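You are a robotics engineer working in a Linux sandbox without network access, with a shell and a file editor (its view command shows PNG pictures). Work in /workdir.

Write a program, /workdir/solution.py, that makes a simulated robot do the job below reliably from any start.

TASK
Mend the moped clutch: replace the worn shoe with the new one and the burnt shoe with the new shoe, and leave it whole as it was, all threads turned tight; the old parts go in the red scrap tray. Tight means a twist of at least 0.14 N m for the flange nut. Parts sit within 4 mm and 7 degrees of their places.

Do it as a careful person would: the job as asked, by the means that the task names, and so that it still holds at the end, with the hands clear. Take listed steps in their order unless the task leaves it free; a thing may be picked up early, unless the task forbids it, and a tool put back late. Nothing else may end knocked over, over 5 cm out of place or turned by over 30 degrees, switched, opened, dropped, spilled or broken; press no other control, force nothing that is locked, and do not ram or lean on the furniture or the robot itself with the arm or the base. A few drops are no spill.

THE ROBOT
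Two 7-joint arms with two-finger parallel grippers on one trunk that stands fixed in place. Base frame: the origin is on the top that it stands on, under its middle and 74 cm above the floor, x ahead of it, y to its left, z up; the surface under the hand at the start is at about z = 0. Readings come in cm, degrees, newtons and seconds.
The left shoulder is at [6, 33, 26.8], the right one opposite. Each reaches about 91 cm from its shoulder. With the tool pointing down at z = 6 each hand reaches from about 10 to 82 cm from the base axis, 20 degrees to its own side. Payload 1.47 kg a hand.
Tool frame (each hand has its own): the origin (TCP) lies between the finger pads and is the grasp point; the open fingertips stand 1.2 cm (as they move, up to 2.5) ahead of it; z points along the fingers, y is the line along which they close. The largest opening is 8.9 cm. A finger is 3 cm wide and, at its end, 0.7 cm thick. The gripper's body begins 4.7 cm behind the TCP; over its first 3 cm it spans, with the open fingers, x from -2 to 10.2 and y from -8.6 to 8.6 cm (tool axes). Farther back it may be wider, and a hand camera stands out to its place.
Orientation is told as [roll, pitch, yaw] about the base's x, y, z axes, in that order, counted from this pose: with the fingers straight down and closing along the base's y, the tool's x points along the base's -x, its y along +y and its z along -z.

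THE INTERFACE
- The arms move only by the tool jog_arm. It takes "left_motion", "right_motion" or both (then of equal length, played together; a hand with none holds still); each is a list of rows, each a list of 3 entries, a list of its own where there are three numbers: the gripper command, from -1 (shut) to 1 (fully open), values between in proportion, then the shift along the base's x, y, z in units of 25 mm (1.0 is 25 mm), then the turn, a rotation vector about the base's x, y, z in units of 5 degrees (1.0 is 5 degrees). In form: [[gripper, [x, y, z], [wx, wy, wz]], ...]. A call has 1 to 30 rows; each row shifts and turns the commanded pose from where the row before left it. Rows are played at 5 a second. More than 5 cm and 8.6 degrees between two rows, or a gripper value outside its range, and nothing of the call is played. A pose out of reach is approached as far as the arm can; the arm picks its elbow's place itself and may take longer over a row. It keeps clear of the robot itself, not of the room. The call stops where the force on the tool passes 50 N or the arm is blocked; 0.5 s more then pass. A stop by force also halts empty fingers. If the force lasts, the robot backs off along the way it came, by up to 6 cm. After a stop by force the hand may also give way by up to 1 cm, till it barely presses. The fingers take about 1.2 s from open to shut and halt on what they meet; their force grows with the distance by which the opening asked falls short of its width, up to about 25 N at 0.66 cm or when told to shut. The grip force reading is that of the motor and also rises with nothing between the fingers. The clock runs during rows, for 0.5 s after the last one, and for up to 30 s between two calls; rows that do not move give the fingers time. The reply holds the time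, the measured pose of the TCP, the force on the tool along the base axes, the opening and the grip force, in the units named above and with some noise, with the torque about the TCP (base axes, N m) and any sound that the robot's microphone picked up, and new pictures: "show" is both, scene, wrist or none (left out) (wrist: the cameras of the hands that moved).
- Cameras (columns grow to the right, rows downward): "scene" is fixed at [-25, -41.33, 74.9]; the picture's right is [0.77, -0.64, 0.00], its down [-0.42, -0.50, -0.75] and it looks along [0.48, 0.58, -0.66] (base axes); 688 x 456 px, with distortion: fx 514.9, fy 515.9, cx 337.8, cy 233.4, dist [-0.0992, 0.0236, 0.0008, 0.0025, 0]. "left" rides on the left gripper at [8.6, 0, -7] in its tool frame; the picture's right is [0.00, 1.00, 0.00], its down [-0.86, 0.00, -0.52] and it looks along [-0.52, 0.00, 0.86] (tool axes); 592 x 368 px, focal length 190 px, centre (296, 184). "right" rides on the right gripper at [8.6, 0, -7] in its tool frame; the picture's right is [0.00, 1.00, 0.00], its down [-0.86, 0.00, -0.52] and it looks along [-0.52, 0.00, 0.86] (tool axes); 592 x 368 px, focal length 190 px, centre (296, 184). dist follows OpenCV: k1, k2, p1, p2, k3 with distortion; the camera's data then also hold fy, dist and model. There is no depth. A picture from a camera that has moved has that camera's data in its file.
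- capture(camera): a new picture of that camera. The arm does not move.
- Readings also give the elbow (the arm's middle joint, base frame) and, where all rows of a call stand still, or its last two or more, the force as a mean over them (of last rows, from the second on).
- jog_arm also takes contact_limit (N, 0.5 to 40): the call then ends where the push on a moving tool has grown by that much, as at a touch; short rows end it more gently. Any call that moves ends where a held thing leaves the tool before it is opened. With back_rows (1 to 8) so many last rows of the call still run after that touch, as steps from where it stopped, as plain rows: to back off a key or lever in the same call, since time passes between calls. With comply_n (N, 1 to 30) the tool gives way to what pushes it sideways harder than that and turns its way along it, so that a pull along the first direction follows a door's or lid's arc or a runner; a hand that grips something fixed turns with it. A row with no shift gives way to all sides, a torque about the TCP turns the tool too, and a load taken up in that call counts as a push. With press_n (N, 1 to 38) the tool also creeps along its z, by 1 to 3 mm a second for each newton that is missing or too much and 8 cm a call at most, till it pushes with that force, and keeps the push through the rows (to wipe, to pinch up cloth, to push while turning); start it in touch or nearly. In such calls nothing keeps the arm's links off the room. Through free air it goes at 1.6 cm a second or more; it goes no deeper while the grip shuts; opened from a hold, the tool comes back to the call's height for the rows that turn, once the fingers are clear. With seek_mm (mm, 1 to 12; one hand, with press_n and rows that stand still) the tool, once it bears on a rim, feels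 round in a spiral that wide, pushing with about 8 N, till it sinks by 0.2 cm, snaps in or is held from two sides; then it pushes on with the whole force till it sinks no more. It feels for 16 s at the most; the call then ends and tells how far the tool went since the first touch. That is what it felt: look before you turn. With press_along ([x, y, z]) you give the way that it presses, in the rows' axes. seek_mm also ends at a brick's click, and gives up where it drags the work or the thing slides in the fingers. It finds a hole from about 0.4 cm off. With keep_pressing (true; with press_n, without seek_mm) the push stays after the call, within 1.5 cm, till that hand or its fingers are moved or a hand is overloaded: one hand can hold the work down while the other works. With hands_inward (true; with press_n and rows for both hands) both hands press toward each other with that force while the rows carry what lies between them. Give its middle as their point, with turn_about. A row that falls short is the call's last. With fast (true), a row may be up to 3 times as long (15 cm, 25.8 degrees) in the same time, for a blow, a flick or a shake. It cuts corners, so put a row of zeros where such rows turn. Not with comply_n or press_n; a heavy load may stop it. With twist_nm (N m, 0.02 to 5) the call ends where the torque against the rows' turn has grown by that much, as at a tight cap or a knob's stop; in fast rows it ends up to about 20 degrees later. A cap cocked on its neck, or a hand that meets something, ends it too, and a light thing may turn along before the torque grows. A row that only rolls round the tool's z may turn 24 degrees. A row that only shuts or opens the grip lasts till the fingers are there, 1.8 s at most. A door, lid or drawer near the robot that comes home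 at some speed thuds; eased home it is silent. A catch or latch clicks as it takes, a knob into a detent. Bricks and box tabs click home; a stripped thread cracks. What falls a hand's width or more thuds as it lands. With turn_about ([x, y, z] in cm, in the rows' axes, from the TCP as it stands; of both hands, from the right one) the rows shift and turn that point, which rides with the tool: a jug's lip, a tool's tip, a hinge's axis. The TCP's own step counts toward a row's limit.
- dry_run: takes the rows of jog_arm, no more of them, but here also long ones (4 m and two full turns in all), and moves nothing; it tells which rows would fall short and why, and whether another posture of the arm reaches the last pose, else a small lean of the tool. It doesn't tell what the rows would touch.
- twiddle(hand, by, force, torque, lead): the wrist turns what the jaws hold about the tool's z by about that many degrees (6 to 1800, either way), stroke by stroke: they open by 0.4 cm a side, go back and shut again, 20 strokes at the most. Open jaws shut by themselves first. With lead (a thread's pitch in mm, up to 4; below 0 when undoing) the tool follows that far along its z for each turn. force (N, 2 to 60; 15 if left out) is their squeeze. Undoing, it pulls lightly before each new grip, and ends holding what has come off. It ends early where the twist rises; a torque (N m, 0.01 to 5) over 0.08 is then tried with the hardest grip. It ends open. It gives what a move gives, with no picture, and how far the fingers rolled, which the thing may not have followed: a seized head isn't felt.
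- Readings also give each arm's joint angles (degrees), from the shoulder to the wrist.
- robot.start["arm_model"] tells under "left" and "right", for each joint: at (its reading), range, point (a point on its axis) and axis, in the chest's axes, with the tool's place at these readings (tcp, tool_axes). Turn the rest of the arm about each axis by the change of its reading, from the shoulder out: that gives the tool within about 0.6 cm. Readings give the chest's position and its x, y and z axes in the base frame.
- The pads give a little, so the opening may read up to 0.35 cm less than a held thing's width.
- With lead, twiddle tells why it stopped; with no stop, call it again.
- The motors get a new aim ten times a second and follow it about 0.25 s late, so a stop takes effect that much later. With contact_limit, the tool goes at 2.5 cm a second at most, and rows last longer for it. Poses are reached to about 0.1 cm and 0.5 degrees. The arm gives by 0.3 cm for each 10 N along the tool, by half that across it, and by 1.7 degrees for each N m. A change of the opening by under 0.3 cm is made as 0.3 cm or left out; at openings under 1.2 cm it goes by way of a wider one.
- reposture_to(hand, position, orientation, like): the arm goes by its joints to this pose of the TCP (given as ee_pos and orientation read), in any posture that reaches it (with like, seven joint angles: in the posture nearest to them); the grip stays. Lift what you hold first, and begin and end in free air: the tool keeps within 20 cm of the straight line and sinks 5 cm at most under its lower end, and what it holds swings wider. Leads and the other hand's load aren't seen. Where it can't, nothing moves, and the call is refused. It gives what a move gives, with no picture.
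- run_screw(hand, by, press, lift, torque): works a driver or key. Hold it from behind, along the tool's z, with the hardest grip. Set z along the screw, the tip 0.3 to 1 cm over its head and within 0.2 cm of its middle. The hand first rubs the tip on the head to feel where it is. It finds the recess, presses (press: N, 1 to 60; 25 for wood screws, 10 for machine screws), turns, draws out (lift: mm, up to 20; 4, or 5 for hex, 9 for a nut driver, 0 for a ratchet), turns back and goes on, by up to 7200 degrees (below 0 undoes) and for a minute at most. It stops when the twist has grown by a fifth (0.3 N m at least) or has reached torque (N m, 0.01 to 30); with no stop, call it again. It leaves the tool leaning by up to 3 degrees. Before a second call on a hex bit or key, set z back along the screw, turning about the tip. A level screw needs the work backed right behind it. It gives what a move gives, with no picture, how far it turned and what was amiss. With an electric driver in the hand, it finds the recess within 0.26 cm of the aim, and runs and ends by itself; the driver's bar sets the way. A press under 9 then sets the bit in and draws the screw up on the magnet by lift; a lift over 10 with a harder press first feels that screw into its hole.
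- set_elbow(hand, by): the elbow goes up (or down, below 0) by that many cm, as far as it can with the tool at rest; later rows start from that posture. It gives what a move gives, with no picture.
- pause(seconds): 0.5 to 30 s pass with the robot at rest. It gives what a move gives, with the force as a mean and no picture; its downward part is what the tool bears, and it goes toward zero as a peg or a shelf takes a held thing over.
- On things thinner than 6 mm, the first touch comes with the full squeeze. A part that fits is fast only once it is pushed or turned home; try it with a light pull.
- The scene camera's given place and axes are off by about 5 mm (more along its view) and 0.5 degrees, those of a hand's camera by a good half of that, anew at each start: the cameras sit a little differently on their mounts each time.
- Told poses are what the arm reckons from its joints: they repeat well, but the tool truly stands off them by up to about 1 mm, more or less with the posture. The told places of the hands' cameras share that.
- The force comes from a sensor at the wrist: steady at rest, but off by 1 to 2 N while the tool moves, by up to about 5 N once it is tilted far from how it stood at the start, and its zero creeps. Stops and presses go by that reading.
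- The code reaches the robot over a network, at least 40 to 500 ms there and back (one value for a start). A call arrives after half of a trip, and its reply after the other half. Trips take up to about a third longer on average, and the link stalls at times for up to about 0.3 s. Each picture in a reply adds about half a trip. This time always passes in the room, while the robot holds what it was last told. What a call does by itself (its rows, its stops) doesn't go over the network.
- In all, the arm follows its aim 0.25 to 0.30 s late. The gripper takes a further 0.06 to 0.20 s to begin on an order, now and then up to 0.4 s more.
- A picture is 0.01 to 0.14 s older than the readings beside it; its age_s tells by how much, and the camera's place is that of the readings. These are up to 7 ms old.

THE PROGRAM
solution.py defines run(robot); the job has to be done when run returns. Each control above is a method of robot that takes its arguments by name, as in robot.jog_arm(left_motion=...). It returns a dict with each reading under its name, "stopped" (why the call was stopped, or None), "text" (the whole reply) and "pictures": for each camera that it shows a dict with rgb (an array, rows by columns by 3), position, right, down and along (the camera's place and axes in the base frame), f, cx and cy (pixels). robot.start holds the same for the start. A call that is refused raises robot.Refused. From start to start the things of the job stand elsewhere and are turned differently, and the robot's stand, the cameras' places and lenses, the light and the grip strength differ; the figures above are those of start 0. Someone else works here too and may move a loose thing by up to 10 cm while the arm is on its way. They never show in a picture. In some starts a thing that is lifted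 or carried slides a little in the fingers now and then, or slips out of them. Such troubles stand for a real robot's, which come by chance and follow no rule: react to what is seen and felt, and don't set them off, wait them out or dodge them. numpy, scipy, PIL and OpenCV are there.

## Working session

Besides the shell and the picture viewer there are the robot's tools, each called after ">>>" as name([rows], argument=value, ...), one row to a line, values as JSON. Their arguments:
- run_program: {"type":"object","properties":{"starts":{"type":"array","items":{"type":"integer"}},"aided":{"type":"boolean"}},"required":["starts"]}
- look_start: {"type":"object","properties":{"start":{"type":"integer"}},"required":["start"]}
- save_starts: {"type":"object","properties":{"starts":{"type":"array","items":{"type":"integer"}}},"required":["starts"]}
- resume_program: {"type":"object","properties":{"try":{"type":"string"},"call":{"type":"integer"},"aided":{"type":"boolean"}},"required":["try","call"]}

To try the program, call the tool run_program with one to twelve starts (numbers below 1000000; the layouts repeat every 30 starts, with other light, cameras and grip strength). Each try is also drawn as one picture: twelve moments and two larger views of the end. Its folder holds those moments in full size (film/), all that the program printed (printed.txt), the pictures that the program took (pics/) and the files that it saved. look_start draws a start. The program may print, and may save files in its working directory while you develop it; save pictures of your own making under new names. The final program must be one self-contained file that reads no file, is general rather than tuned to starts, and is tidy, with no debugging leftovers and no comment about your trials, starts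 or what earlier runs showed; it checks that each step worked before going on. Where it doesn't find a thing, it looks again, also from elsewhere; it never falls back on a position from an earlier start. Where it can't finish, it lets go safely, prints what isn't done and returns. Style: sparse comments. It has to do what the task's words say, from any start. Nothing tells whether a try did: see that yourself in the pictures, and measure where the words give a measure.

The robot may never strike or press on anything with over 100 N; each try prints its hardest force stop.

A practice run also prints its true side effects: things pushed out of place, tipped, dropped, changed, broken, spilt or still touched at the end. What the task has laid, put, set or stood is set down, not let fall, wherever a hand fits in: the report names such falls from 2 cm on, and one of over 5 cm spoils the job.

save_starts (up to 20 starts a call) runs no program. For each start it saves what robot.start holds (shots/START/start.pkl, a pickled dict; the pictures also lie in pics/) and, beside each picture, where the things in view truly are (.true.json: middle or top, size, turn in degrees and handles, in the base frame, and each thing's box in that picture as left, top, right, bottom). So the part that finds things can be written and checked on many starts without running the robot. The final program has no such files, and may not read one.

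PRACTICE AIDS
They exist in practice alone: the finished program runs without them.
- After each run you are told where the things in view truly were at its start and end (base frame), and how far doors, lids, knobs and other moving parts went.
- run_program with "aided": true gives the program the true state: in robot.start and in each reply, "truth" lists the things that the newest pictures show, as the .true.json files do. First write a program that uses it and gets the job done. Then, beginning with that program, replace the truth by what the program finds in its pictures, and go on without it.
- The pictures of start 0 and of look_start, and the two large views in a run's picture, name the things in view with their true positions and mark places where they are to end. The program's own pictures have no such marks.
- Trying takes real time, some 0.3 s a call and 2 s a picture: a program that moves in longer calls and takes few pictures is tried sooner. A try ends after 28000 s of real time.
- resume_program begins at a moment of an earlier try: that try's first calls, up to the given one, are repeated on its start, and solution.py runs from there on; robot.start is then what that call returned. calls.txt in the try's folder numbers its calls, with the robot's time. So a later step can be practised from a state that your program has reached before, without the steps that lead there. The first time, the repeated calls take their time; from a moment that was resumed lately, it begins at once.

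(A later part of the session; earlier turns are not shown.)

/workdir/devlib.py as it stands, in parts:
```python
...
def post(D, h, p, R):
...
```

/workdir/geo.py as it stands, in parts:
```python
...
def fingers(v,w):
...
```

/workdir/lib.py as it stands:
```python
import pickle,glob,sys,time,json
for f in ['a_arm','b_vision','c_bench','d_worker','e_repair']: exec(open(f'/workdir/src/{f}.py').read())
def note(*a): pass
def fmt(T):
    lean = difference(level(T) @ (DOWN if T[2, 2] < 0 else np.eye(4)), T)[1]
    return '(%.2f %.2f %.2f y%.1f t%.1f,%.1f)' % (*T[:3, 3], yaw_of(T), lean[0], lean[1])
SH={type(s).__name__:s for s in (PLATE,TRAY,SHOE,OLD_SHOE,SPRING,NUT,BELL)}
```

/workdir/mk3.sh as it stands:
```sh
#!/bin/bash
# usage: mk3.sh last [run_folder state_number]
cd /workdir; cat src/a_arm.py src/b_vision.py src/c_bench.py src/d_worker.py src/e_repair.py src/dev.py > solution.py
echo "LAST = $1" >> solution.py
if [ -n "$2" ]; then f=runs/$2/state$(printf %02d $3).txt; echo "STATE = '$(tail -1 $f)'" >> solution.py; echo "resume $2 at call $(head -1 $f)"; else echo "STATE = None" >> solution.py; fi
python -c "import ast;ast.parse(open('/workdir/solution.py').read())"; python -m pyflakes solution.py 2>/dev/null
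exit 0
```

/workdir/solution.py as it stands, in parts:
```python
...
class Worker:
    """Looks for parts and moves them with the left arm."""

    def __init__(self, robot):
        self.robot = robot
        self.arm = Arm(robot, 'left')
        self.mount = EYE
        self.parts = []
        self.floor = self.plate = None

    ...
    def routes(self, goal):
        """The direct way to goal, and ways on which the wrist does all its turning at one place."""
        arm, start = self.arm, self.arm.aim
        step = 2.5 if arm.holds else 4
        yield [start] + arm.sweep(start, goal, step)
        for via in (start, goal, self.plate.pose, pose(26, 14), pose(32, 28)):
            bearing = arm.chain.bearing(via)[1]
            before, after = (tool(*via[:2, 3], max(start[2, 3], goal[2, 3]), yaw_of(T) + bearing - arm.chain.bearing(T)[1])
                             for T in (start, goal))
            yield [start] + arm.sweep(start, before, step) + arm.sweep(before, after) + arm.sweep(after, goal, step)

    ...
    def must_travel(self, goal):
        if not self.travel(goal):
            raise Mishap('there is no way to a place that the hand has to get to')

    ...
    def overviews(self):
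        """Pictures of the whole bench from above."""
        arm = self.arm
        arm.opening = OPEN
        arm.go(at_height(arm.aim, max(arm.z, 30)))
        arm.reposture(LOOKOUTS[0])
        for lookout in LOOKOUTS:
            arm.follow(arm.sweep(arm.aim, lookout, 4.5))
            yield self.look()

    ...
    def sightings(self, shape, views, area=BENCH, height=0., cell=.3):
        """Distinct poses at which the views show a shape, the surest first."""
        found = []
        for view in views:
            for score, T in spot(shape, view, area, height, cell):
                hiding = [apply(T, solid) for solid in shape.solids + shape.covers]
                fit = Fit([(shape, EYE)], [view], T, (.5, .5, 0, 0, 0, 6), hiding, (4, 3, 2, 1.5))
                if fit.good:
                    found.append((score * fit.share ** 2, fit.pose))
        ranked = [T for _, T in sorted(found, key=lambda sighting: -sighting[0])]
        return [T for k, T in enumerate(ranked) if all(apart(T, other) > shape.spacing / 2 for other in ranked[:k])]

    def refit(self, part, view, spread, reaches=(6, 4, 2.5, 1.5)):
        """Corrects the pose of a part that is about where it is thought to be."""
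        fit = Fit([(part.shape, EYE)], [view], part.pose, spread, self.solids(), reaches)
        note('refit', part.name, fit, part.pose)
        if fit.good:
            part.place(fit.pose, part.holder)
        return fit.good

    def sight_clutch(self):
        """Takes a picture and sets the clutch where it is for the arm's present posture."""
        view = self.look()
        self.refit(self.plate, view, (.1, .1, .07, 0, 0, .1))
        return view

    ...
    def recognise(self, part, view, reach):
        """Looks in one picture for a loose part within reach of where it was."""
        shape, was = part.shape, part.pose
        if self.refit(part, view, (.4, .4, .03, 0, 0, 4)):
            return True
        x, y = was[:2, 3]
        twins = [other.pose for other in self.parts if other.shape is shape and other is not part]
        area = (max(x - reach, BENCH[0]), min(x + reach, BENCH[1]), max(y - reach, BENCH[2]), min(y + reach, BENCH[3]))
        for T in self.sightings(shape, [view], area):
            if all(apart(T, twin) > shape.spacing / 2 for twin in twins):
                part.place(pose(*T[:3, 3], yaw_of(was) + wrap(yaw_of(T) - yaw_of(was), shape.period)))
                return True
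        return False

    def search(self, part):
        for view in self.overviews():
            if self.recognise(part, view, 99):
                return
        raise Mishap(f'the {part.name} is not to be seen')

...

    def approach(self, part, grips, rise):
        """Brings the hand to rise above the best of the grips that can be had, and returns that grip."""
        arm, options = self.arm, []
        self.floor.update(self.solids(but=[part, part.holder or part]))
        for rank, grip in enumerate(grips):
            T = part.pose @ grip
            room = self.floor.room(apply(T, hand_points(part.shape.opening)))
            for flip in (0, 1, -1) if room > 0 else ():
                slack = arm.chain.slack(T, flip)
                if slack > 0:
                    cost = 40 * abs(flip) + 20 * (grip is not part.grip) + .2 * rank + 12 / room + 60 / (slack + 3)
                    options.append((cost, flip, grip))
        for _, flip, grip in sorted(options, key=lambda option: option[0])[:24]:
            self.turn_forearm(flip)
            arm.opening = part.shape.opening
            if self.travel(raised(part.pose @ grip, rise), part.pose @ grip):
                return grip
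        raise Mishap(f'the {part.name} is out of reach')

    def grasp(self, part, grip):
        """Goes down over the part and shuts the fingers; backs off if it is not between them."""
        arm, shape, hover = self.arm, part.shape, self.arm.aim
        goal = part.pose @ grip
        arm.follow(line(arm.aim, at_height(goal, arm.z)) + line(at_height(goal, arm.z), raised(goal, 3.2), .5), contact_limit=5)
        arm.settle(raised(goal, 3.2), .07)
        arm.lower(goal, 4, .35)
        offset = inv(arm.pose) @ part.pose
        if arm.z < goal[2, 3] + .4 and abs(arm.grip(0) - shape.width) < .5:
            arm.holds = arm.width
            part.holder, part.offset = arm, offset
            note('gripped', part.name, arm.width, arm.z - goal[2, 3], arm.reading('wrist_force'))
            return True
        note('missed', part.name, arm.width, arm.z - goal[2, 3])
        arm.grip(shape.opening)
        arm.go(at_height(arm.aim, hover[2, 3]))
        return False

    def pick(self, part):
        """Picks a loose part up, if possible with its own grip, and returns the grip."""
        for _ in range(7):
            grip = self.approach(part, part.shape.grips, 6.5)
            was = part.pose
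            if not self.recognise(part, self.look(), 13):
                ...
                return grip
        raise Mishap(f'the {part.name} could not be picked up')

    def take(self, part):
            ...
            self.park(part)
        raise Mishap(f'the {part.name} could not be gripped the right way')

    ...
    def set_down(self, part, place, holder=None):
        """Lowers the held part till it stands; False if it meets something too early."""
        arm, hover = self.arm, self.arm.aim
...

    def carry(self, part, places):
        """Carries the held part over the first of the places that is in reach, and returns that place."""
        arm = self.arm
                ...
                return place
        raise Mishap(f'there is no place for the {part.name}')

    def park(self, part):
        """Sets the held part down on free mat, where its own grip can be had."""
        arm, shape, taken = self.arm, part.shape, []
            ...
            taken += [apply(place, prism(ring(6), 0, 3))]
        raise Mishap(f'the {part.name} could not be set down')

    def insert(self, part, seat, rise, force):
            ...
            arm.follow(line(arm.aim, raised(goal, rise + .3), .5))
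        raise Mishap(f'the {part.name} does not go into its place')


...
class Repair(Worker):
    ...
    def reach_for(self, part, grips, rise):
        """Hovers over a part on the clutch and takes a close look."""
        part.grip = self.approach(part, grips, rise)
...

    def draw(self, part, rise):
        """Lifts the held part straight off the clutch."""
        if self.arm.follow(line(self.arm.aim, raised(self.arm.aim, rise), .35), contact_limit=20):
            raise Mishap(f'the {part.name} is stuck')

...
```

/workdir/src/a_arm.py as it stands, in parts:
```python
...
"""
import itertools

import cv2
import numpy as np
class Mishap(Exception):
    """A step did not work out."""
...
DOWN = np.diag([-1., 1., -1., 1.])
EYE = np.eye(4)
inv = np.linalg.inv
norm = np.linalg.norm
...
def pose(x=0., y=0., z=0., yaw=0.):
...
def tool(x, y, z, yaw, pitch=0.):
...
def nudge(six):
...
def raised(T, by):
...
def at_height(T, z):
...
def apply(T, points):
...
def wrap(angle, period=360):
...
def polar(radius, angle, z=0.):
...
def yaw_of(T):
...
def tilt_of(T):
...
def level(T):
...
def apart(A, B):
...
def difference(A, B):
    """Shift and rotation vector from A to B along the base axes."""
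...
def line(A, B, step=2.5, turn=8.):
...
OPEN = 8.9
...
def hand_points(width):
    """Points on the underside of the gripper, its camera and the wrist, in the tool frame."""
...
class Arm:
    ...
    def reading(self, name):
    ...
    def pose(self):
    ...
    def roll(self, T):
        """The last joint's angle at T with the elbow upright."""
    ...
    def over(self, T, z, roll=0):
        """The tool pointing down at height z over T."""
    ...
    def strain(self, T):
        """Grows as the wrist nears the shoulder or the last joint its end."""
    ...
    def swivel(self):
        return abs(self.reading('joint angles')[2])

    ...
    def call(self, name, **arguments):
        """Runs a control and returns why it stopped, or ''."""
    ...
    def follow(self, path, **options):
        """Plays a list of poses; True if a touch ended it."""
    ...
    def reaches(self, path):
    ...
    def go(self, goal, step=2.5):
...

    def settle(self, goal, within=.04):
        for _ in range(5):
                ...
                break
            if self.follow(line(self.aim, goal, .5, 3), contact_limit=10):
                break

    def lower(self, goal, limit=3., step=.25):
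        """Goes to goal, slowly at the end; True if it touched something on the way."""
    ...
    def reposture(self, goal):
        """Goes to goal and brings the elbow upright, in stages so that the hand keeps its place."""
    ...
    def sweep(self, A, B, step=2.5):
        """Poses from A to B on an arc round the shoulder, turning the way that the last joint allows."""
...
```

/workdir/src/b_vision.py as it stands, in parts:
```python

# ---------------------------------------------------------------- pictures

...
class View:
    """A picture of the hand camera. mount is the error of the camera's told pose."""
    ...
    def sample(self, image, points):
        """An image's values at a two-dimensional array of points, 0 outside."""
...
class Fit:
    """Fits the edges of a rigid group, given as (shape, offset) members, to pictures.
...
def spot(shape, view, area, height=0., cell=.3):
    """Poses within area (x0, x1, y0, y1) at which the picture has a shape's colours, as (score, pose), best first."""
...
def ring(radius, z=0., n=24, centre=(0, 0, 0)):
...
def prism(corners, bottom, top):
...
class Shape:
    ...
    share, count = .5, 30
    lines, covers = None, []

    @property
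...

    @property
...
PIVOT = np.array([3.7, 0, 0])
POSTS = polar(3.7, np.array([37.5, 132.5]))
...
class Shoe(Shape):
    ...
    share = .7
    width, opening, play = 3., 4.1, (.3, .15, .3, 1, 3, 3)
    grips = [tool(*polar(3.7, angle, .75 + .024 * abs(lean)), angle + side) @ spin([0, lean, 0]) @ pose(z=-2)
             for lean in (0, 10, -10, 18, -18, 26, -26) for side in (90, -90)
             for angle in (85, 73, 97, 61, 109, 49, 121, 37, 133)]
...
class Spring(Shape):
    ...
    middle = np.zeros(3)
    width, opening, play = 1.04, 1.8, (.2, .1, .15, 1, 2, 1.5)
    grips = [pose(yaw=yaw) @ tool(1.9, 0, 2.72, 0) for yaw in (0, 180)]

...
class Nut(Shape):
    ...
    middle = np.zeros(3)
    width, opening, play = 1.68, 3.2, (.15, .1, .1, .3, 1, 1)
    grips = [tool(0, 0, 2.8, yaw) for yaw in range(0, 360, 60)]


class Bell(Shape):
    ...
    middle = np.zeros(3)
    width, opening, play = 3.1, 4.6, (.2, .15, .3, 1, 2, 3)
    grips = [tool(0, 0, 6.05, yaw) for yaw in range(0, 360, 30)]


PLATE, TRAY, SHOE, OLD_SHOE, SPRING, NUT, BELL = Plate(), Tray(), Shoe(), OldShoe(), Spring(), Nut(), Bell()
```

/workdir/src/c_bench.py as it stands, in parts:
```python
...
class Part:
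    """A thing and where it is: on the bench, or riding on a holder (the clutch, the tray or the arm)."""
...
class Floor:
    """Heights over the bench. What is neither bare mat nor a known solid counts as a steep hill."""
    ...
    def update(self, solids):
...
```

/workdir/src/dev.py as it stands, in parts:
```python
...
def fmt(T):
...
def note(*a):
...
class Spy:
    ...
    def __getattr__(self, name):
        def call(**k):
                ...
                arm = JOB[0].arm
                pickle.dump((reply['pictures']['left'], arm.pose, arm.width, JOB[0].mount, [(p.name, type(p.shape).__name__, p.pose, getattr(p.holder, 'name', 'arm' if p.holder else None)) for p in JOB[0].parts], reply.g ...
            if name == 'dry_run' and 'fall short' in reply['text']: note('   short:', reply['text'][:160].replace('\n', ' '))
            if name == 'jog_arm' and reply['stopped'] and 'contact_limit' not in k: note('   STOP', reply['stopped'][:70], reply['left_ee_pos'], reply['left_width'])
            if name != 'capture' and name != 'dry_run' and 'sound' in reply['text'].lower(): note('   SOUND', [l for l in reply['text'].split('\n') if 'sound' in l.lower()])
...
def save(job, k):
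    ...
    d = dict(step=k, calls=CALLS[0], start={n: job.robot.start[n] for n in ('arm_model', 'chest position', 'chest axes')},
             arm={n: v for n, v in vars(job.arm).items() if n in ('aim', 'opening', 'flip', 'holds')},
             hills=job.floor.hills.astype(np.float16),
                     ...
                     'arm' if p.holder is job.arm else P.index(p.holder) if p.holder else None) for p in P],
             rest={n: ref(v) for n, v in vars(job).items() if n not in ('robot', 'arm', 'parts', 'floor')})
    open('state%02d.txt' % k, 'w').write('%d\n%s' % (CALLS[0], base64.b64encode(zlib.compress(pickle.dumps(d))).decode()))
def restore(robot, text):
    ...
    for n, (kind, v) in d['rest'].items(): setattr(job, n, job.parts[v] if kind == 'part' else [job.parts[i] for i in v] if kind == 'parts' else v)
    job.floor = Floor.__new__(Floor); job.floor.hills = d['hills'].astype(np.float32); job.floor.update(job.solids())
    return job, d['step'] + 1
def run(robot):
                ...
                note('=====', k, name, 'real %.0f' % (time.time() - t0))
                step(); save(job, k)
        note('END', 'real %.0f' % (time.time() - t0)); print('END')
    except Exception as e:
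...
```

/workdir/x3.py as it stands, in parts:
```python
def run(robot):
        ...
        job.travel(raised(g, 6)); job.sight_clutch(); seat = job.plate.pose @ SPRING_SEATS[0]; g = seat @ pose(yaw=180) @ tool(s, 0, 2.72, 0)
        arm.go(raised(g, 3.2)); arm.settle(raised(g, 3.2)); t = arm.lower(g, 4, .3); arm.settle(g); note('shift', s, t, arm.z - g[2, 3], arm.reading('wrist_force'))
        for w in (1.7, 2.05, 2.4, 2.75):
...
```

```bash
cd /workdir && cat > src/d_worker.py <<'E'


# ---------------------------------------------------------------- handling

BENCH = (-8, 56, -40, 50)
LOOKOUTS = [tool(26, 18, 30, 0, 31), tool(24, -6, 30, 0, 31), tool(36, -10, 29, 180), tool(36, 12, 29, 180),
            tool(33, 34, 29, 180), tool(28, 22, 29, 90), tool(16, 10, 29, 130), tool(28, -16, 29, 90)]


class Worker:
    """Looks for parts and moves them with the left arm."""

    def __init__(self, robot):
        self.robot = robot
        self.arm = Arm(robot, 'left')
        self.camera_error = EYE
        self.parts = []
        self.floor = self.plate = self.tray = None

    @property
    def load(self):
        return next((part for part in self.parts if part.holder is self.arm), None)

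    def solids(self, but=()):
        return [solid for part in self.parts if part not in but and part.holder not in but for solid in part.solids]

    def look(self):
        picture = self.robot.capture(camera='left')['pictures']['left']
        return View(picture, self.camera_error, self.arm.pose, self.arm.width)

    # ---- getting about

    def overhead(self, paths):
        """The paths, raised till the hand and its load pass over everything."""
        arm, load = self.arm, self.load
        self.floor.update(self.solids(but=[arm]))
        points = [hand_points(arm.width), hand_points(max(arm.opening, 1))]
        if load:
            points.append(apply(load.offset, load.shape.underside))
        return [self.floor.over(path, np.vstack(points), 3.3 if load else 5.5) for path in paths]

    def routes(self, goal):
        """The direct way to goal, and ways on which the wrist does all its turning at one place."""
        arm, start = self.arm, self.arm.aim
        step = 2.5 if self.load else 4
        yield [start] + arm.sweep(start, goal, step)
        for via in (start, goal, self.plate.pose, pose(26, 14), pose(32, 28)):
            before, after = (arm.over(via, max(start[2, 3], goal[2, 3]), arm.roll(T)) for T in (start, goal))
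            yield [start] + arm.sweep(start, before, step) + arm.sweep(before, after) + arm.sweep(after, goal, step)

    def glide(self, goal, end=None):
        arm = self.arm
        paths = self.overhead(self.routes(goal))
        for path in sorted(paths, key=lambda path: max(T[2, 3] for T in path) + .15 * len(path))[:3]:
            if max(T[2, 3] for T in path) > max(30, goal[2, 3], arm.z) + 1:
                break
            path = line(arm.aim, path[0]) + path + [path[-1]] + line(path[-1], goal)
            if arm.reaches(path + ([] if end is None else line(goal, end))):
                arm.follow(path)
                note('   at', fmt(arm.pose), arm.reading('joint angles').round())
                return True
        return False

    def straighten(self):
        """Brings the elbow upright again, at the nearest place that is easy for the arm."""
        arm = self.arm
        reach, bearing = arm.bearing(arm.aim)
        place = pose(*arm.shoulder) @ pose(*polar(max(reach, 24), bearing))
        easy = raised(self.overhead([[arm.over(place, arm.z, np.clip(arm.roll(arm.aim), -130, 130))]])[0][0], 2)
        if not self.glide(easy):
            arm.go(at_height(arm.aim, max(arm.z, 28)))
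            easy = at_height(easy, arm.z)
        arm.reposture(easy)

    def travel(self, goal, end=None):
        """Goes to goal over everything in the way; False if goal, or end after it, is out of reach."""
        if self.arm.swivel < (65 if self.load else 40) and self.glide(goal, end):
            return True
        if self.arm.swivel < 15:
            return False
        self.straighten()
        return self.glide(goal, end)

    def must_travel(self, goal):
        if not self.travel(goal):
            raise Mishap('there is no way to a place that the hand has to get to')

    def overviews(self):
        """Pictures of the whole bench from above."""
        arm = self.arm
        arm.go(at_height(arm.aim, max(arm.z, 30)))
        if not self.load:
            arm.opening = OPEN
        arm.reposture(LOOKOUTS[0])
        for lookout in LOOKOUTS:
            path = arm.sweep(arm.aim, lookout, 4.5)
            if arm.reaches(path):
                arm.follow(path)
                yield self.look()

    # ---- finding things

    def sightings(self, shape, views, area=BENCH, height=0., cell=.3):
        """Distinct poses at which the views show a shape, the surest first."""
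        found = []
        for view in views:
            for score, T in spot(shape, view, area, height, cell):
                hiding = [apply(T, solid) for solid in shape.solids + shape.covers]
                fit = Fit([(shape, EYE)], [view], T, (.5, .5, 0, 0, 0, 6), hiding, (4, 3, 2, 1.5))
                if fit.good:
                    found.append((score * fit.share ** 2, fit.pose))
        ranked = [T for _, T in sorted(found, key=lambda sighting: -sighting[0])]
        return [T for k, T in enumerate(ranked) if all(apart(T, other) > shape.spacing / 2 for other in ranked[:k])]

    def refit(self, part, views, spread, reaches=(6, 4, 2.5, 1.5)):
        """Corrects the pose of a part that is about where it is thought to be."""
        fit = Fit([(part.shape, EYE)], views, part.pose, spread, self.solids(), reaches)
        note('refit', part.name, fit, part.pose)
        if fit.good:
            part.place(fit.pose, part.holder)
        return fit.good

    def sight_clutch(self):
        """Takes a picture and sets the clutch where it is for the arm's present posture."""
        view = self.look()
        self.refit(self.plate, [view], (.1, .1, .07, 0, 0, .1))
        return view

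    def sight_load(self, view):
        """Finds how the held part sits in the fingers."""
        part, pinch = self.load, self.arm.pose @ pose(z=1.7)
        offset = inv(pinch) @ part.pose
        for slide in itertools.product((0, .6, -.6), [0], (0, .5), [0], (0, 10, -10), [0]):
            fit = Fit([(part.shape, offset)], [view], pinch @ nudge(slide), part.shape.play, part.solids,
                      (10, 7, 4, 2.5, 1.5))
            note('held', part.name, fit, pinch)
            if fit.good:
                part.place(fit.pose @ offset, self.arm)
                return True
        return False

    def recognise(self, part, view, reach):
        """Looks in one picture for a loose part within reach of where it was."""
        shape, was = part.shape, part.pose
        if self.refit(part, [view], (.4, .4, .03, 0, 0, 4)):
            return True
        x, y = was[:2, 3]
        twins = [other.pose for other in self.parts if other.shape is shape and other is not part]
        area = (max(x - reach, BENCH[0]), min(x + reach, BENCH[1]), max(y - reach, BENCH[2]), min(y + reach, BENCH[3]))
        for T in self.sightings(shape, [view], area):
            if all(apart(T, twin) > shape.spacing / 2 for twin in twins):
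                part.place(pose(*T[:3, 3], yaw_of(was) + wrap(yaw_of(T) - yaw_of(was), shape.period)))
                note('   moved', part.name, fmt(was), fmt(part.pose))
                return True
        return False

    def search(self, part):
        if not any(self.recognise(part, view, 99) for view in self.overviews()):
            raise Mishap(f'the {part.name} is not to be seen')

    def survey_round(self, T, height, rolls):
        """Pictures of a place from several sides."""
        reach, bearing = self.arm.bearing(T)
        place = pose(*self.arm.shoulder) @ pose(*polar(max(reach, 23), bearing))
        return [self.look() for roll in rolls if self.travel(self.arm.over(place, height, roll))]

    def locate(self, part):
        """Finds a part that may have fallen anywhere near where it was."""
        was = part.pose
        part.place(pose(*was[:2, 3], 0, yaw_of(was)))
        self.arm.go(at_height(self.arm.aim, max(self.arm.z, 19)))
        self.arm.opening = OPEN
        views = self.survey_round(was, 19, (-90, 0, 90))
        if not any(self.recognise(part, view, 15) for view in views):
            self.search(part)

    # ---- picking up and putting down

    def approach(self, part, grips, rise):
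        """Brings the hand to rise above the best of the grips that can be had, and returns that grip."""
        arm, options = self.arm, []
        self.floor.update(self.solids(but=[part, part.holder or part]))
        for rank, grip in enumerate(grips):
            T = part.pose @ grip
            room = self.floor.room(apply(T, hand_points(part.shape.opening)))
            if room > 0 and arm.strain(T) < 50:
                cost = arm.strain(T) + 20 * (grip is not part.grip) + .8 * tilt_of(T @ DOWN) + .05 * rank + 12 / room
                options.append((cost, grip))
        for cost, grip in sorted(options, key=lambda option: option[0])[:30]:
            arm.opening = part.shape.opening
            if self.travel(raised(part.pose @ grip, rise), part.pose @ grip):
                note('approach', part.name, cost, [k for k, g in enumerate(grips) if g is grip], fmt(part.pose @ grip))
                return grip
        raise Mishap(f'the {part.name} is out of reach')

    def grasp(self, part, grip):
        """Goes down over the part and shuts the fingers; backs off if it is not between them."""
        arm, shape, hover = self.arm, part.shape, self.arm.aim
        goal = part.pose @ grip
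        above = at_height(goal, arm.z)
        arm.follow(line(arm.aim, above) + line(above, raised(goal, 3.2), .5), contact_limit=5)
        arm.settle(raised(goal, 3.2), .07)
        arm.lower(goal, 4, .35)
        offset = inv(arm.pose) @ part.pose
        if arm.z < goal[2, 3] + .4 and abs(arm.grip(0) - shape.width) < .5:
            arm.holds, part.holder, part.offset = True, arm, offset
            note('gripped', part.name, arm.width, arm.z - goal[2, 3], arm.reading('wrist_force'))
            return True
        note('missed', part.name, arm.width, arm.z - goal[2, 3])
        arm.grip(shape.opening)
        arm.go(at_height(arm.aim, hover[2, 3]))
        return False

    def pick(self, part):
        """Picks a loose part up, if possible with its own grip, and returns the grip."""
        for _ in range(7):
            grip = self.approach(part, part.shape.grips, 6.5)
            was = part.pose
            if not self.recognise(part, self.look(), 13):
                self.locate(part)
                continue
            shift, rotation = difference(was @ grip, part.pose @ grip)
            if norm(shift) < 1.2 and norm(rotation) < 10 and self.grasp(part, grip):
                return grip
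        raise Mishap(f'the {part.name} could not be picked up')

    def reach_for(self, part, rise):
        """Hovers over a part on the clutch and takes a close look."""
        part.grip = self.approach(part, part.shape.grips[:part.shape.seated_grips], rise)
        self.refit(part, [self.sight_clutch()], (.1, .1, .03, 0, 0, 2), (3, 2, 1.5))

    def draw(self, part):
        """Lifts the held part straight off the clutch."""
        if self.arm.follow(line(self.arm.aim, raised(self.arm.aim, part.shape.rise + .6), .35), contact_limit=20):
            self.release(part, part.pose, self.plate)
            raise Mishap(f'the {part.name} is stuck')

    def lift_off(self, part):
        for _ in range(3):
            self.reach_for(part, 6)
            if self.grasp(part, part.grip):
                return self.draw(part)
        raise Mishap(f'the {part.name} could not be gripped')

    def fetch(self, part):
        """Gets the part in hand from wherever it is; True if it is held by its own grip."""
        if part.holder is self.plate:
            self.lift_off(part)
            return True
        return part is not self.load and self.pick(part) is part.grip

    def release(self, part, T, holder=None):
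        part.place(T, holder)
        self.arm.grip(part.shape.opening)
        self.arm.follow(line(self.arm.aim, raised(self.arm.aim, 3), .6))

    def set_down(self, part, place, holder=None):
        """Lowers the held part till it stands; False if it meets something too early."""
        arm, hover = self.arm, self.arm.aim
        goal = place @ inv(part.offset)
        if arm.follow(line(arm.aim, raised(goal, 1.2), .4), contact_limit=4):
            arm.go(hover)
            return False
        arm.lower(raised(goal, -.8), 2.5, .18)
        note('set down', part.name, arm.z - goal[2, 3], fmt(part.pose))
        self.release(part, at_height(level(part.pose), place[2, 3]), holder)
        return True

    def carry(self, part, places):
        """Carries the held part over the first of the places that is in reach, and returns that place."""
        within = (T for T in places if self.arm.strain(T @ inv(part.offset)) < 9)
        for place in itertools.islice(within, 16):
            goal = place @ inv(part.offset)
            if self.travel(raised(goal, 3.5), goal):
                return place
        raise Mishap(f'there is no place for the {part.name}')

    def park(self, part):
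        """Sets the held part down on free mat, where its own grip can be had."""
        arm, shape, taken = self.arm, part.shape, []
        hand = hand_points(shape.opening)
        points = np.vstack([shape.underside, apply(inv(part.offset), hand), apply(part.grip, hand)])
        for _ in range(4):
            self.floor.update(self.solids(but=[arm]) + taken)
            ranked = []
            for x, y in itertools.product(range(10, 52, 2), range(-36, 44, 2)):
                if 23 < arm.bearing(pose(x, y))[0] < 66 and self.floor.room(np.array([[x, y, 0.]])) == 4:
                    for turn in range(-180, 180, 30):
                        T = pose(x, y, 0, yaw_of(part.pose) + turn)
                        room = self.floor.room(apply(T, points))
                        if room > 0:
                            ranked.append((30 / room + .3 * apart(T, self.plate.pose) + abs(turn) / 90, T))
            ranked = (T for _, T in sorted(ranked, key=lambda option: option[0]))
            place = self.carry(part, (T for T in ranked if arm.strain(T @ part.grip) < 4))
            if self.set_down(part, place):
                return
            taken += [apply(place, prism(ring(6), 0, 3))]
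        raise Mishap(f'the {part.name} could not be set down')

    def insert(self, part, seat):
        """Lowers the held part onto its seat on the clutch; True if it has gone home."""
        arm, shape = self.arm, part.shape
        self.must_travel(raised(self.plate.pose @ seat @ inv(part.offset), shape.rise + .7))
        for miss in [np.zeros(3)] * 2 + list(ring(.13, n=4)):
            if not self.sight_load(self.sight_clutch()) and miss.any():
                break
            goal = pose(*miss) @ self.plate.pose @ seat @ inv(part.offset)
            arm.settle(raised(goal, shape.rise))
            note('insert', part.name, fmt(goal), fmt(arm.pose))
            arm.lower(raised(goal, -.25), shape.push, .15 if shape.rise < 3 else .25)
            note('   down', arm.z - goal[2, 3], fmt(arm.pose), arm.reading('wrist_force'), arm.reading('moment'))
            if arm.z < goal[2, 3] + shape.home:
                return True
            arm.follow(line(arm.aim, raised(goal, shape.rise + .4), .5))
        return False

    def bring_home(self, part, seat):
        """Ends with the part held on its seat; if the grip is of no use, it is set down and gripped anew."""
        for _ in range(6):
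            if self.fetch(part) and self.insert(part, seat):
                return
            self.park(part)
        raise Mishap(f'the {part.name} does not go into its place')

    def sits(self, part, seat, turn=5.):
        """Checks from two sides that a part lies on its seat, and notes where it is."""
        views = self.survey_round(self.plate.pose, 16, (45, -45))
        if not (views and self.refit(self.plate, views, (.1, .1, .07, 0, 0, .1))):
            raise Mishap('the clutch is not to be seen')
        if not self.refit(part, views, (.15, .15, .3, 4, 4, 3)):
            self.locate(part)
            return False
        error = inv(seat) @ part.offset
        note('sits', part.name, fmt(error))
        if error[2, 3] > .4 or tilt_of(error) > 5:
            return False
        part.offset = at_height(level(part.offset), seat[2, 3])
        self.refit(part, views, (.1, .1, .03, 0, 0, 2), (3, 2, 1.5))
        note('     ', part.name, fmt(inv(seat) @ part.offset))
        return apart(seat, part.offset) < .3 and abs(wrap(yaw_of(part.offset) - yaw_of(seat))) < turn
E
cat > src/e_repair.py <<'E'


# ---------------------------------------------------------------- the repair

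BELL_SEAT, NUT_SEAT = pose(z=3.56), pose(z=8.6)
SHOE_SEATS = [pose(z=3.5, yaw=yaw) for yaw in (-90, 90)]
SPRING_SEATS = [pose(yaw=yaw) @ pose(y=2.728, z=5.34) for yaw in (-5, 175)]
SWING = 45.
THREAD, PITCH, TORQUE = .85, 1.25, .22


def swung(angle):
    """A shoe's move as it swings out about its pin."""
    return pose(*PIVOT, -angle) @ pose(*-PIVOT)


class Repair(Worker):
    def add(self, name, shape, offset, holder=None):
        self.parts.append(Part(name, shape, offset, holder))
        return self.parts[-1]

    def survey(self):
        right = Arm(self.robot, 'right')
        right.go(at_height(right.aim, 36))
        right.reposture(tool(38, -38, 36, 180))
        self.views = []
        for view in self.overviews():
            self.views.append(view)
            if len(self.views) >= 5:
                plates, trays, shoes = (self.sightings(shape, self.views, cell=.4) for shape in (PLATE, TRAY, SHOE))
                if plates and trays and len(shoes) > 1:
                    break
        else:
            raise Mishap('the clutch, the tray and two new shoes are not all to be seen')
        self.plate = self.add('clutch', PLATE, pose(*plates[0][:3, 3], wrap(yaw_of(plates[0]), 180)))
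        self.tray = self.add('scrap tray', TRAY, trays[0])
        self.new = [self.add('new shoe', SHOE, T) for T in shoes[:2]]
        self.old = [self.add('old shoe', OLD_SHOE, seat, self.plate) for seat in SHOE_SEATS]
        self.springs = [self.add('spring', SPRING, seat, self.plate) for seat in SPRING_SEATS]
        self.bell = self.add('bell', BELL, BELL_SEAT, self.plate)
        self.nut = self.add('nut', NUT, NUT_SEAT, self.plate)
        self.floor = Floor(self.views, self.solids())

    def calibrate(self):
        """Finds how the hand camera sits on its mount from four sides of the clutch."""
        views = self.survey_round(self.plate.pose, 17, (135, 45, -45, -135))
        members = [(PLATE, EYE), (BELL, BELL_SEAT), (NUT, NUT_SEAT)]
        fit = views and Fit(members, views, self.plate.pose, (1, 1, 0, 0, 0, 3), self.solids(),
                            (10, 8, 6, 4, 2.5, 1.5, 1.5), (.3,) * 6)
        if len(views) < 3 or not fit.good:
            raise Mishap('the clutch does not look as it should')
        note('calibrated', len(views), fit, self.plate.pose, fit.mount[:3, 3], difference(EYE, fit.mount)[1])
        self.camera_error = fit.mount
        self.plate.place(fit.pose)
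        for view in self.views:
            view.camera = view.camera @ fit.mount
        for part in [self.tray] + self.new:
            self.refit(part, self.views, (.5, .5, 0, 0, 0, 3))

    def undo_nut(self):
        arm, nut = self.arm, self.nut
        self.reach_for(nut, 3.5)
        arm.settle(raised(nut.pose @ nut.grip, 2))
        arm.lower(nut.pose @ nut.grip)
        for _ in range(6):
            stopped = arm.call('twiddle', hand=arm.hand, by=-1800, force=30, lead=-PITCH)
            note('twiddle', stopped, fmt(arm.pose), arm.width)
            if 'come off' in stopped:
                arm.opening, arm.holds, nut.holder, nut.offset = 0, True, arm, inv(nut.grip)
                return self.draw(nut)
        raise Mishap('the nut does not come off')

    def put_aside(self, part):
        if part.holder or part.pose[2, 3] > .3 or tilt_of(part.pose) > 5:
            if part is self.nut and part.holder is self.plate:
                self.undo_nut()
            else:
                self.fetch(part)
            self.park(part)

    def tell_shoes_apart(self):
        """Puts the worn shoe first: the burnt one is the darker."""
        self.must_travel(self.arm.over(self.plate.pose, 17))
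        view = self.sight_clutch()
        faces = {shoe: apply(shoe.pose, SHOE.colours[1][0])[None] for shoe in self.old}
        self.old.sort(key=lambda shoe: -np.median(view.sample(view.light, faces[shoe])))
        note('shades', [float(np.median(view.sample(view.light, faces[shoe]))) for shoe in self.old], fmt(self.old[0].pose))
        self.old[0].name, self.old[1].name = 'worn shoe', 'burnt shoe'

    def swing(self, shoe, end):
        """Swings a shoe about its pin to an angle, lifting it a little by its free post."""
        arm = self.arm

        def pinch(angle, side, lift=0.):
            return self.plate.pose @ shoe.seat @ swung(angle) @ tool(*POSTS[1, :2], 4.55 + lift, side)

        def angle():
            return wrap(yaw_of(shoe.seat) - yaw_of(shoe.offset))

        sides = sorted((156.25, -23.75), key=lambda side: max(arm.strain(pinch(a, side)) for a in (0, SWING)))
        for _ in range(3):
            arm.opening = 2.
            side = next((side for side in sides if self.travel(pinch(angle(), side, 4.5), pinch(end, side))), None)
            if side is None:
                raise Mishap(f'the {shoe.name} is out of reach')
            self.refit(shoe, [self.sight_clutch()], (.1, .1, .1, 2, 2, 3))
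            start = angle()
            arm.settle(pinch(start, side, 1.4), .08)
            arm.lower(pinch(start, side))
            done = .25 < arm.grip(0) < .7
            if done:
                path = [pinch(a, side, .3) for a in np.linspace(start, end, 2 + int(abs(end - start) / 3.5))]
                done = not arm.follow(line(arm.aim, path[0], .15) + path, contact_limit=12)
                if done:
                    arm.settle(pinch(end, side, .3), limit=4)
                    arm.lower(pinch(end, side, .08), 5)
                shoe.offset = shoe.seat @ swung(end + wrap(yaw_of(pinch(end, side)) - yaw_of(arm.pose)))
            note('swung', done, start, arm.width, fmt(arm.pose), fmt(pinch(end, side)), arm.reading('wrist_force'))
            arm.grip(2.)
            arm.follow(line(arm.aim, raised(arm.aim, 2), .6))
            if done:
                return
        raise Mishap(f'the {shoe.name} does not swing on its pin')

    def scrap(self, shoe):
        """Lays the held shoe in the tray, as far back as it goes."""
        points = np.vstack([SHOE.underside, apply(inv(shoe.offset), hand_points(SHOE.opening))])
        for _ in range(5):
            self.floor.update(self.solids(but=[self.arm]))
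            ranked = []
            for x, y, yaw in itertools.product(np.arange(-6, 6.1, .5), (-1, 0, 1), range(0, 360, 15)):
                T = self.tray.pose @ pose(x, y, .4, yaw) @ pose(*-SHOE.middle)
                room = self.floor.room(apply(T, points))
                if room > 0:
                    ranked.append((6 / min(room, 1) - apply(T, SHOE.underside)[:, 0].min(), T))
            place = self.carry(shoe, (T for _, T in sorted(ranked, key=lambda option: option[0])))
            was, view = self.tray.pose, self.look()
            self.sight_load(view)
            if not self.refit(self.tray, [view], (.4, .4, 0, 0, 0, 3), (14, 9, 6, 4, 2.5, 1.5)):
                self.search(self.tray)
            elif self.set_down(shoe, self.tray.pose @ inv(was) @ place, self.tray):
                return
        raise Mishap(f'the {shoe.name} could not be laid in the tray')

    def remove_shoe(self, k):
        shoe = self.old[k]
        if shoe.holder is self.plate and abs(wrap(yaw_of(shoe.seat) - yaw_of(shoe.offset)) - SWING) > 4:
            self.swing(shoe, SWING)
        if shoe.holder is not self.tray:
            self.fetch(shoe)
            self.scrap(shoe)

    def fit_shoe(self, k):
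        shoe = self.new[k]
        shoe.seat, shoe.grip = self.old[k].seat, self.old[k].grip
        for _ in range(4):
            if shoe.holder is not self.plate:
                self.bring_home(shoe, shoe.seat @ swung(SWING))
                self.release(shoe, shoe.pose, self.plate)
            self.swing(shoe, 0)
            if self.sits(shoe, shoe.seat, 1.3):
                return
        raise Mishap('a new shoe does not sit right')

    def refit_part(self, part, seat):
        for _ in range(4):
            self.bring_home(part, seat)
            self.release(part, self.plate.pose @ seat, self.plate)
            if self.sits(part, seat):
                return
        raise Mishap(f'the {part.name} does not sit right')

    def fit_spring(self, k):
        spring = self.springs[k]
        posts = np.vstack([apply(shoe.offset, POSTS) for shoe in self.new])
        ends = np.array([posts[norm(posts - eye, axis=1).argmin()] for eye in apply(spring.seat, SPRING.eyes)])
        x, y, _ = ends[0] - ends[1]
        note('span', np.hypot(x, y))
        self.refit_part(spring, pose(*ends.mean(0)[:2], spring.seat[2, 3], np.degrees(np.arctan2(y, x))))

    def fit_nut(self):
        arm, nut = self.arm, self.nut
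        self.bring_home(nut, raised(nut.seat, THREAD))
        arm.holds = False
        nut.place(nut.pose, self.plate)
        for _ in range(6):
            stopped = arm.call('twiddle', hand=arm.hand, by=1800, force=30, lead=PITCH, torque=TORQUE)
            note('twiddle', stopped, fmt(arm.pose), arm.width, arm.reply['text'][-300:])
            if stopped:
                break
        gap = arm.z - (self.plate.pose @ nut.seat @ nut.grip)[2, 3]
        self.release(nut, self.plate.pose @ nut.seat, self.plate)
        note('gap', gap)
        if 'torque asked for' not in stopped or gap > .3:
            raise Mishap('the nut is not tight')

    def steps(self):
        yield 'finding the parts', self.survey
        yield 'measuring the clutch', self.calibrate
        for part in [self.nut, self.bell] + self.springs:
            yield f'taking the {part.name} off', partial(self.put_aside, part)
        yield 'telling the old shoes apart', self.tell_shoes_apart
        for k, old in enumerate(self.old):
            yield f'scrapping the {old.name}', partial(self.remove_shoe, k)
            yield f'fitting a new shoe for the {old.name}', partial(self.fit_shoe, k)
        for k in (0, 1):
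            yield 'hooking a spring on', partial(self.fit_spring, k)
        yield 'putting the bell on', partial(self.refit_part, self.bell, BELL_SEAT)
        yield 'tightening the nut', self.fit_nut

    def persist(self, step):
        """Does a step, and goes on with it after a slip."""
        for _ in range(4):
            try:
                return step()
            except Dropped:
                note('DROPPED', self.load.name, fmt(self.load.pose), self.arm.width)
                self.locate(self.load)
        raise Mishap('the part keeps slipping out of the fingers')

    def withdraw(self):
        if self.load:
            self.park(self.load)
        self.arm.go(at_height(self.arm.aim, max(self.arm.z, 24)))
E
python - <<'E'
p='/workdir/src/a_arm.py'; s=open(p).read()
s=s.replace("import itertools\n","import itertools\nfrom functools import partial\n")
s=s.replace("def settle(self, goal, within=.04):","def settle(self, goal, within=.04, limit=10):").replace("line(self.aim, goal, .5, 3), contact_limit=10)","line(self.aim, goal, .5, 3), contact_limit=limit)")
open(p,'w').write(s)
p='/workdir/src/b_vision.py'; s=open(p).read()
s=s.replace("    width, opening, play = 3., 4.1, (.3, .15, .3, 1, 3, 3)\n","    width, opening, play = 3., 4.1, (.3, .15, .3, 1, 3, 3)\n    rise, push, home, seated_grips = 2.2, 4.5, .35, 3\n")
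s=s.replace("    width, opening, play = 1.04, 1.8, (.2, .1, .15, 1, 2, 1.5)\n","    width, opening, play = 1.04, 1.9, (.2, .1, .1, 1, 2, 1.5)\n    rise, push, home = 1.4, 2.5, .45\n")
s=s.replace("    width, opening, play = 1.68, 3.2, (.15, .1, .1, .3, 1, 1)\n","    width, opening, play = 1.68, 3.2, (.15, .1, .1, .3, 1, 1)\n    rise, push, home = 1.05, 3., .22\n")
s=s.replace("    width, opening, play = 3.1, 4.6, (.2, .15, .3, 1, 2, 3)\n","    width, opening, play = 3.1, 4.6, (.2, .15, .3, 1, 2, 3)\n    rise, push, home = 6.8, 7., .3\n")
s=s.replace("    lines, covers = None, []\n","    lines, covers, seated_grips = None, [], None\n")
open(p,'w').write(s)
p='/workdir/src/dev.py'; s=open(p).read()
s=s.replace("JOB[0].mount","JOB[0].camera_error").replace("('aim', 'opening', 'flip', 'holds')","('aim', 'opening', 'holds')").replace("'parts', 'floor')","'parts', 'floor', 'views')")
s=s.replace("step(); save(job, k)","job.persist(step); save(job, k)").replace("        note('END'","        job.withdraw(); note('END'")
s=s.replace("    job.floor = Floor.__new__","    job.camera_error = getattr(job, 'mount', job.camera_error)\n    job.floor = Floor.__new__")
s=s.replace("note('   short:', reply['text'][:160].replace('\\n', ' '))","note('   short:', reply['text'].split('(row')[1][:70].replace('\\n', ' '))")
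open(p,'w').write(s)
E
./mk3.sh 99; python -c "exec(open('lib.py').read())"
```

```text
(no output)
```

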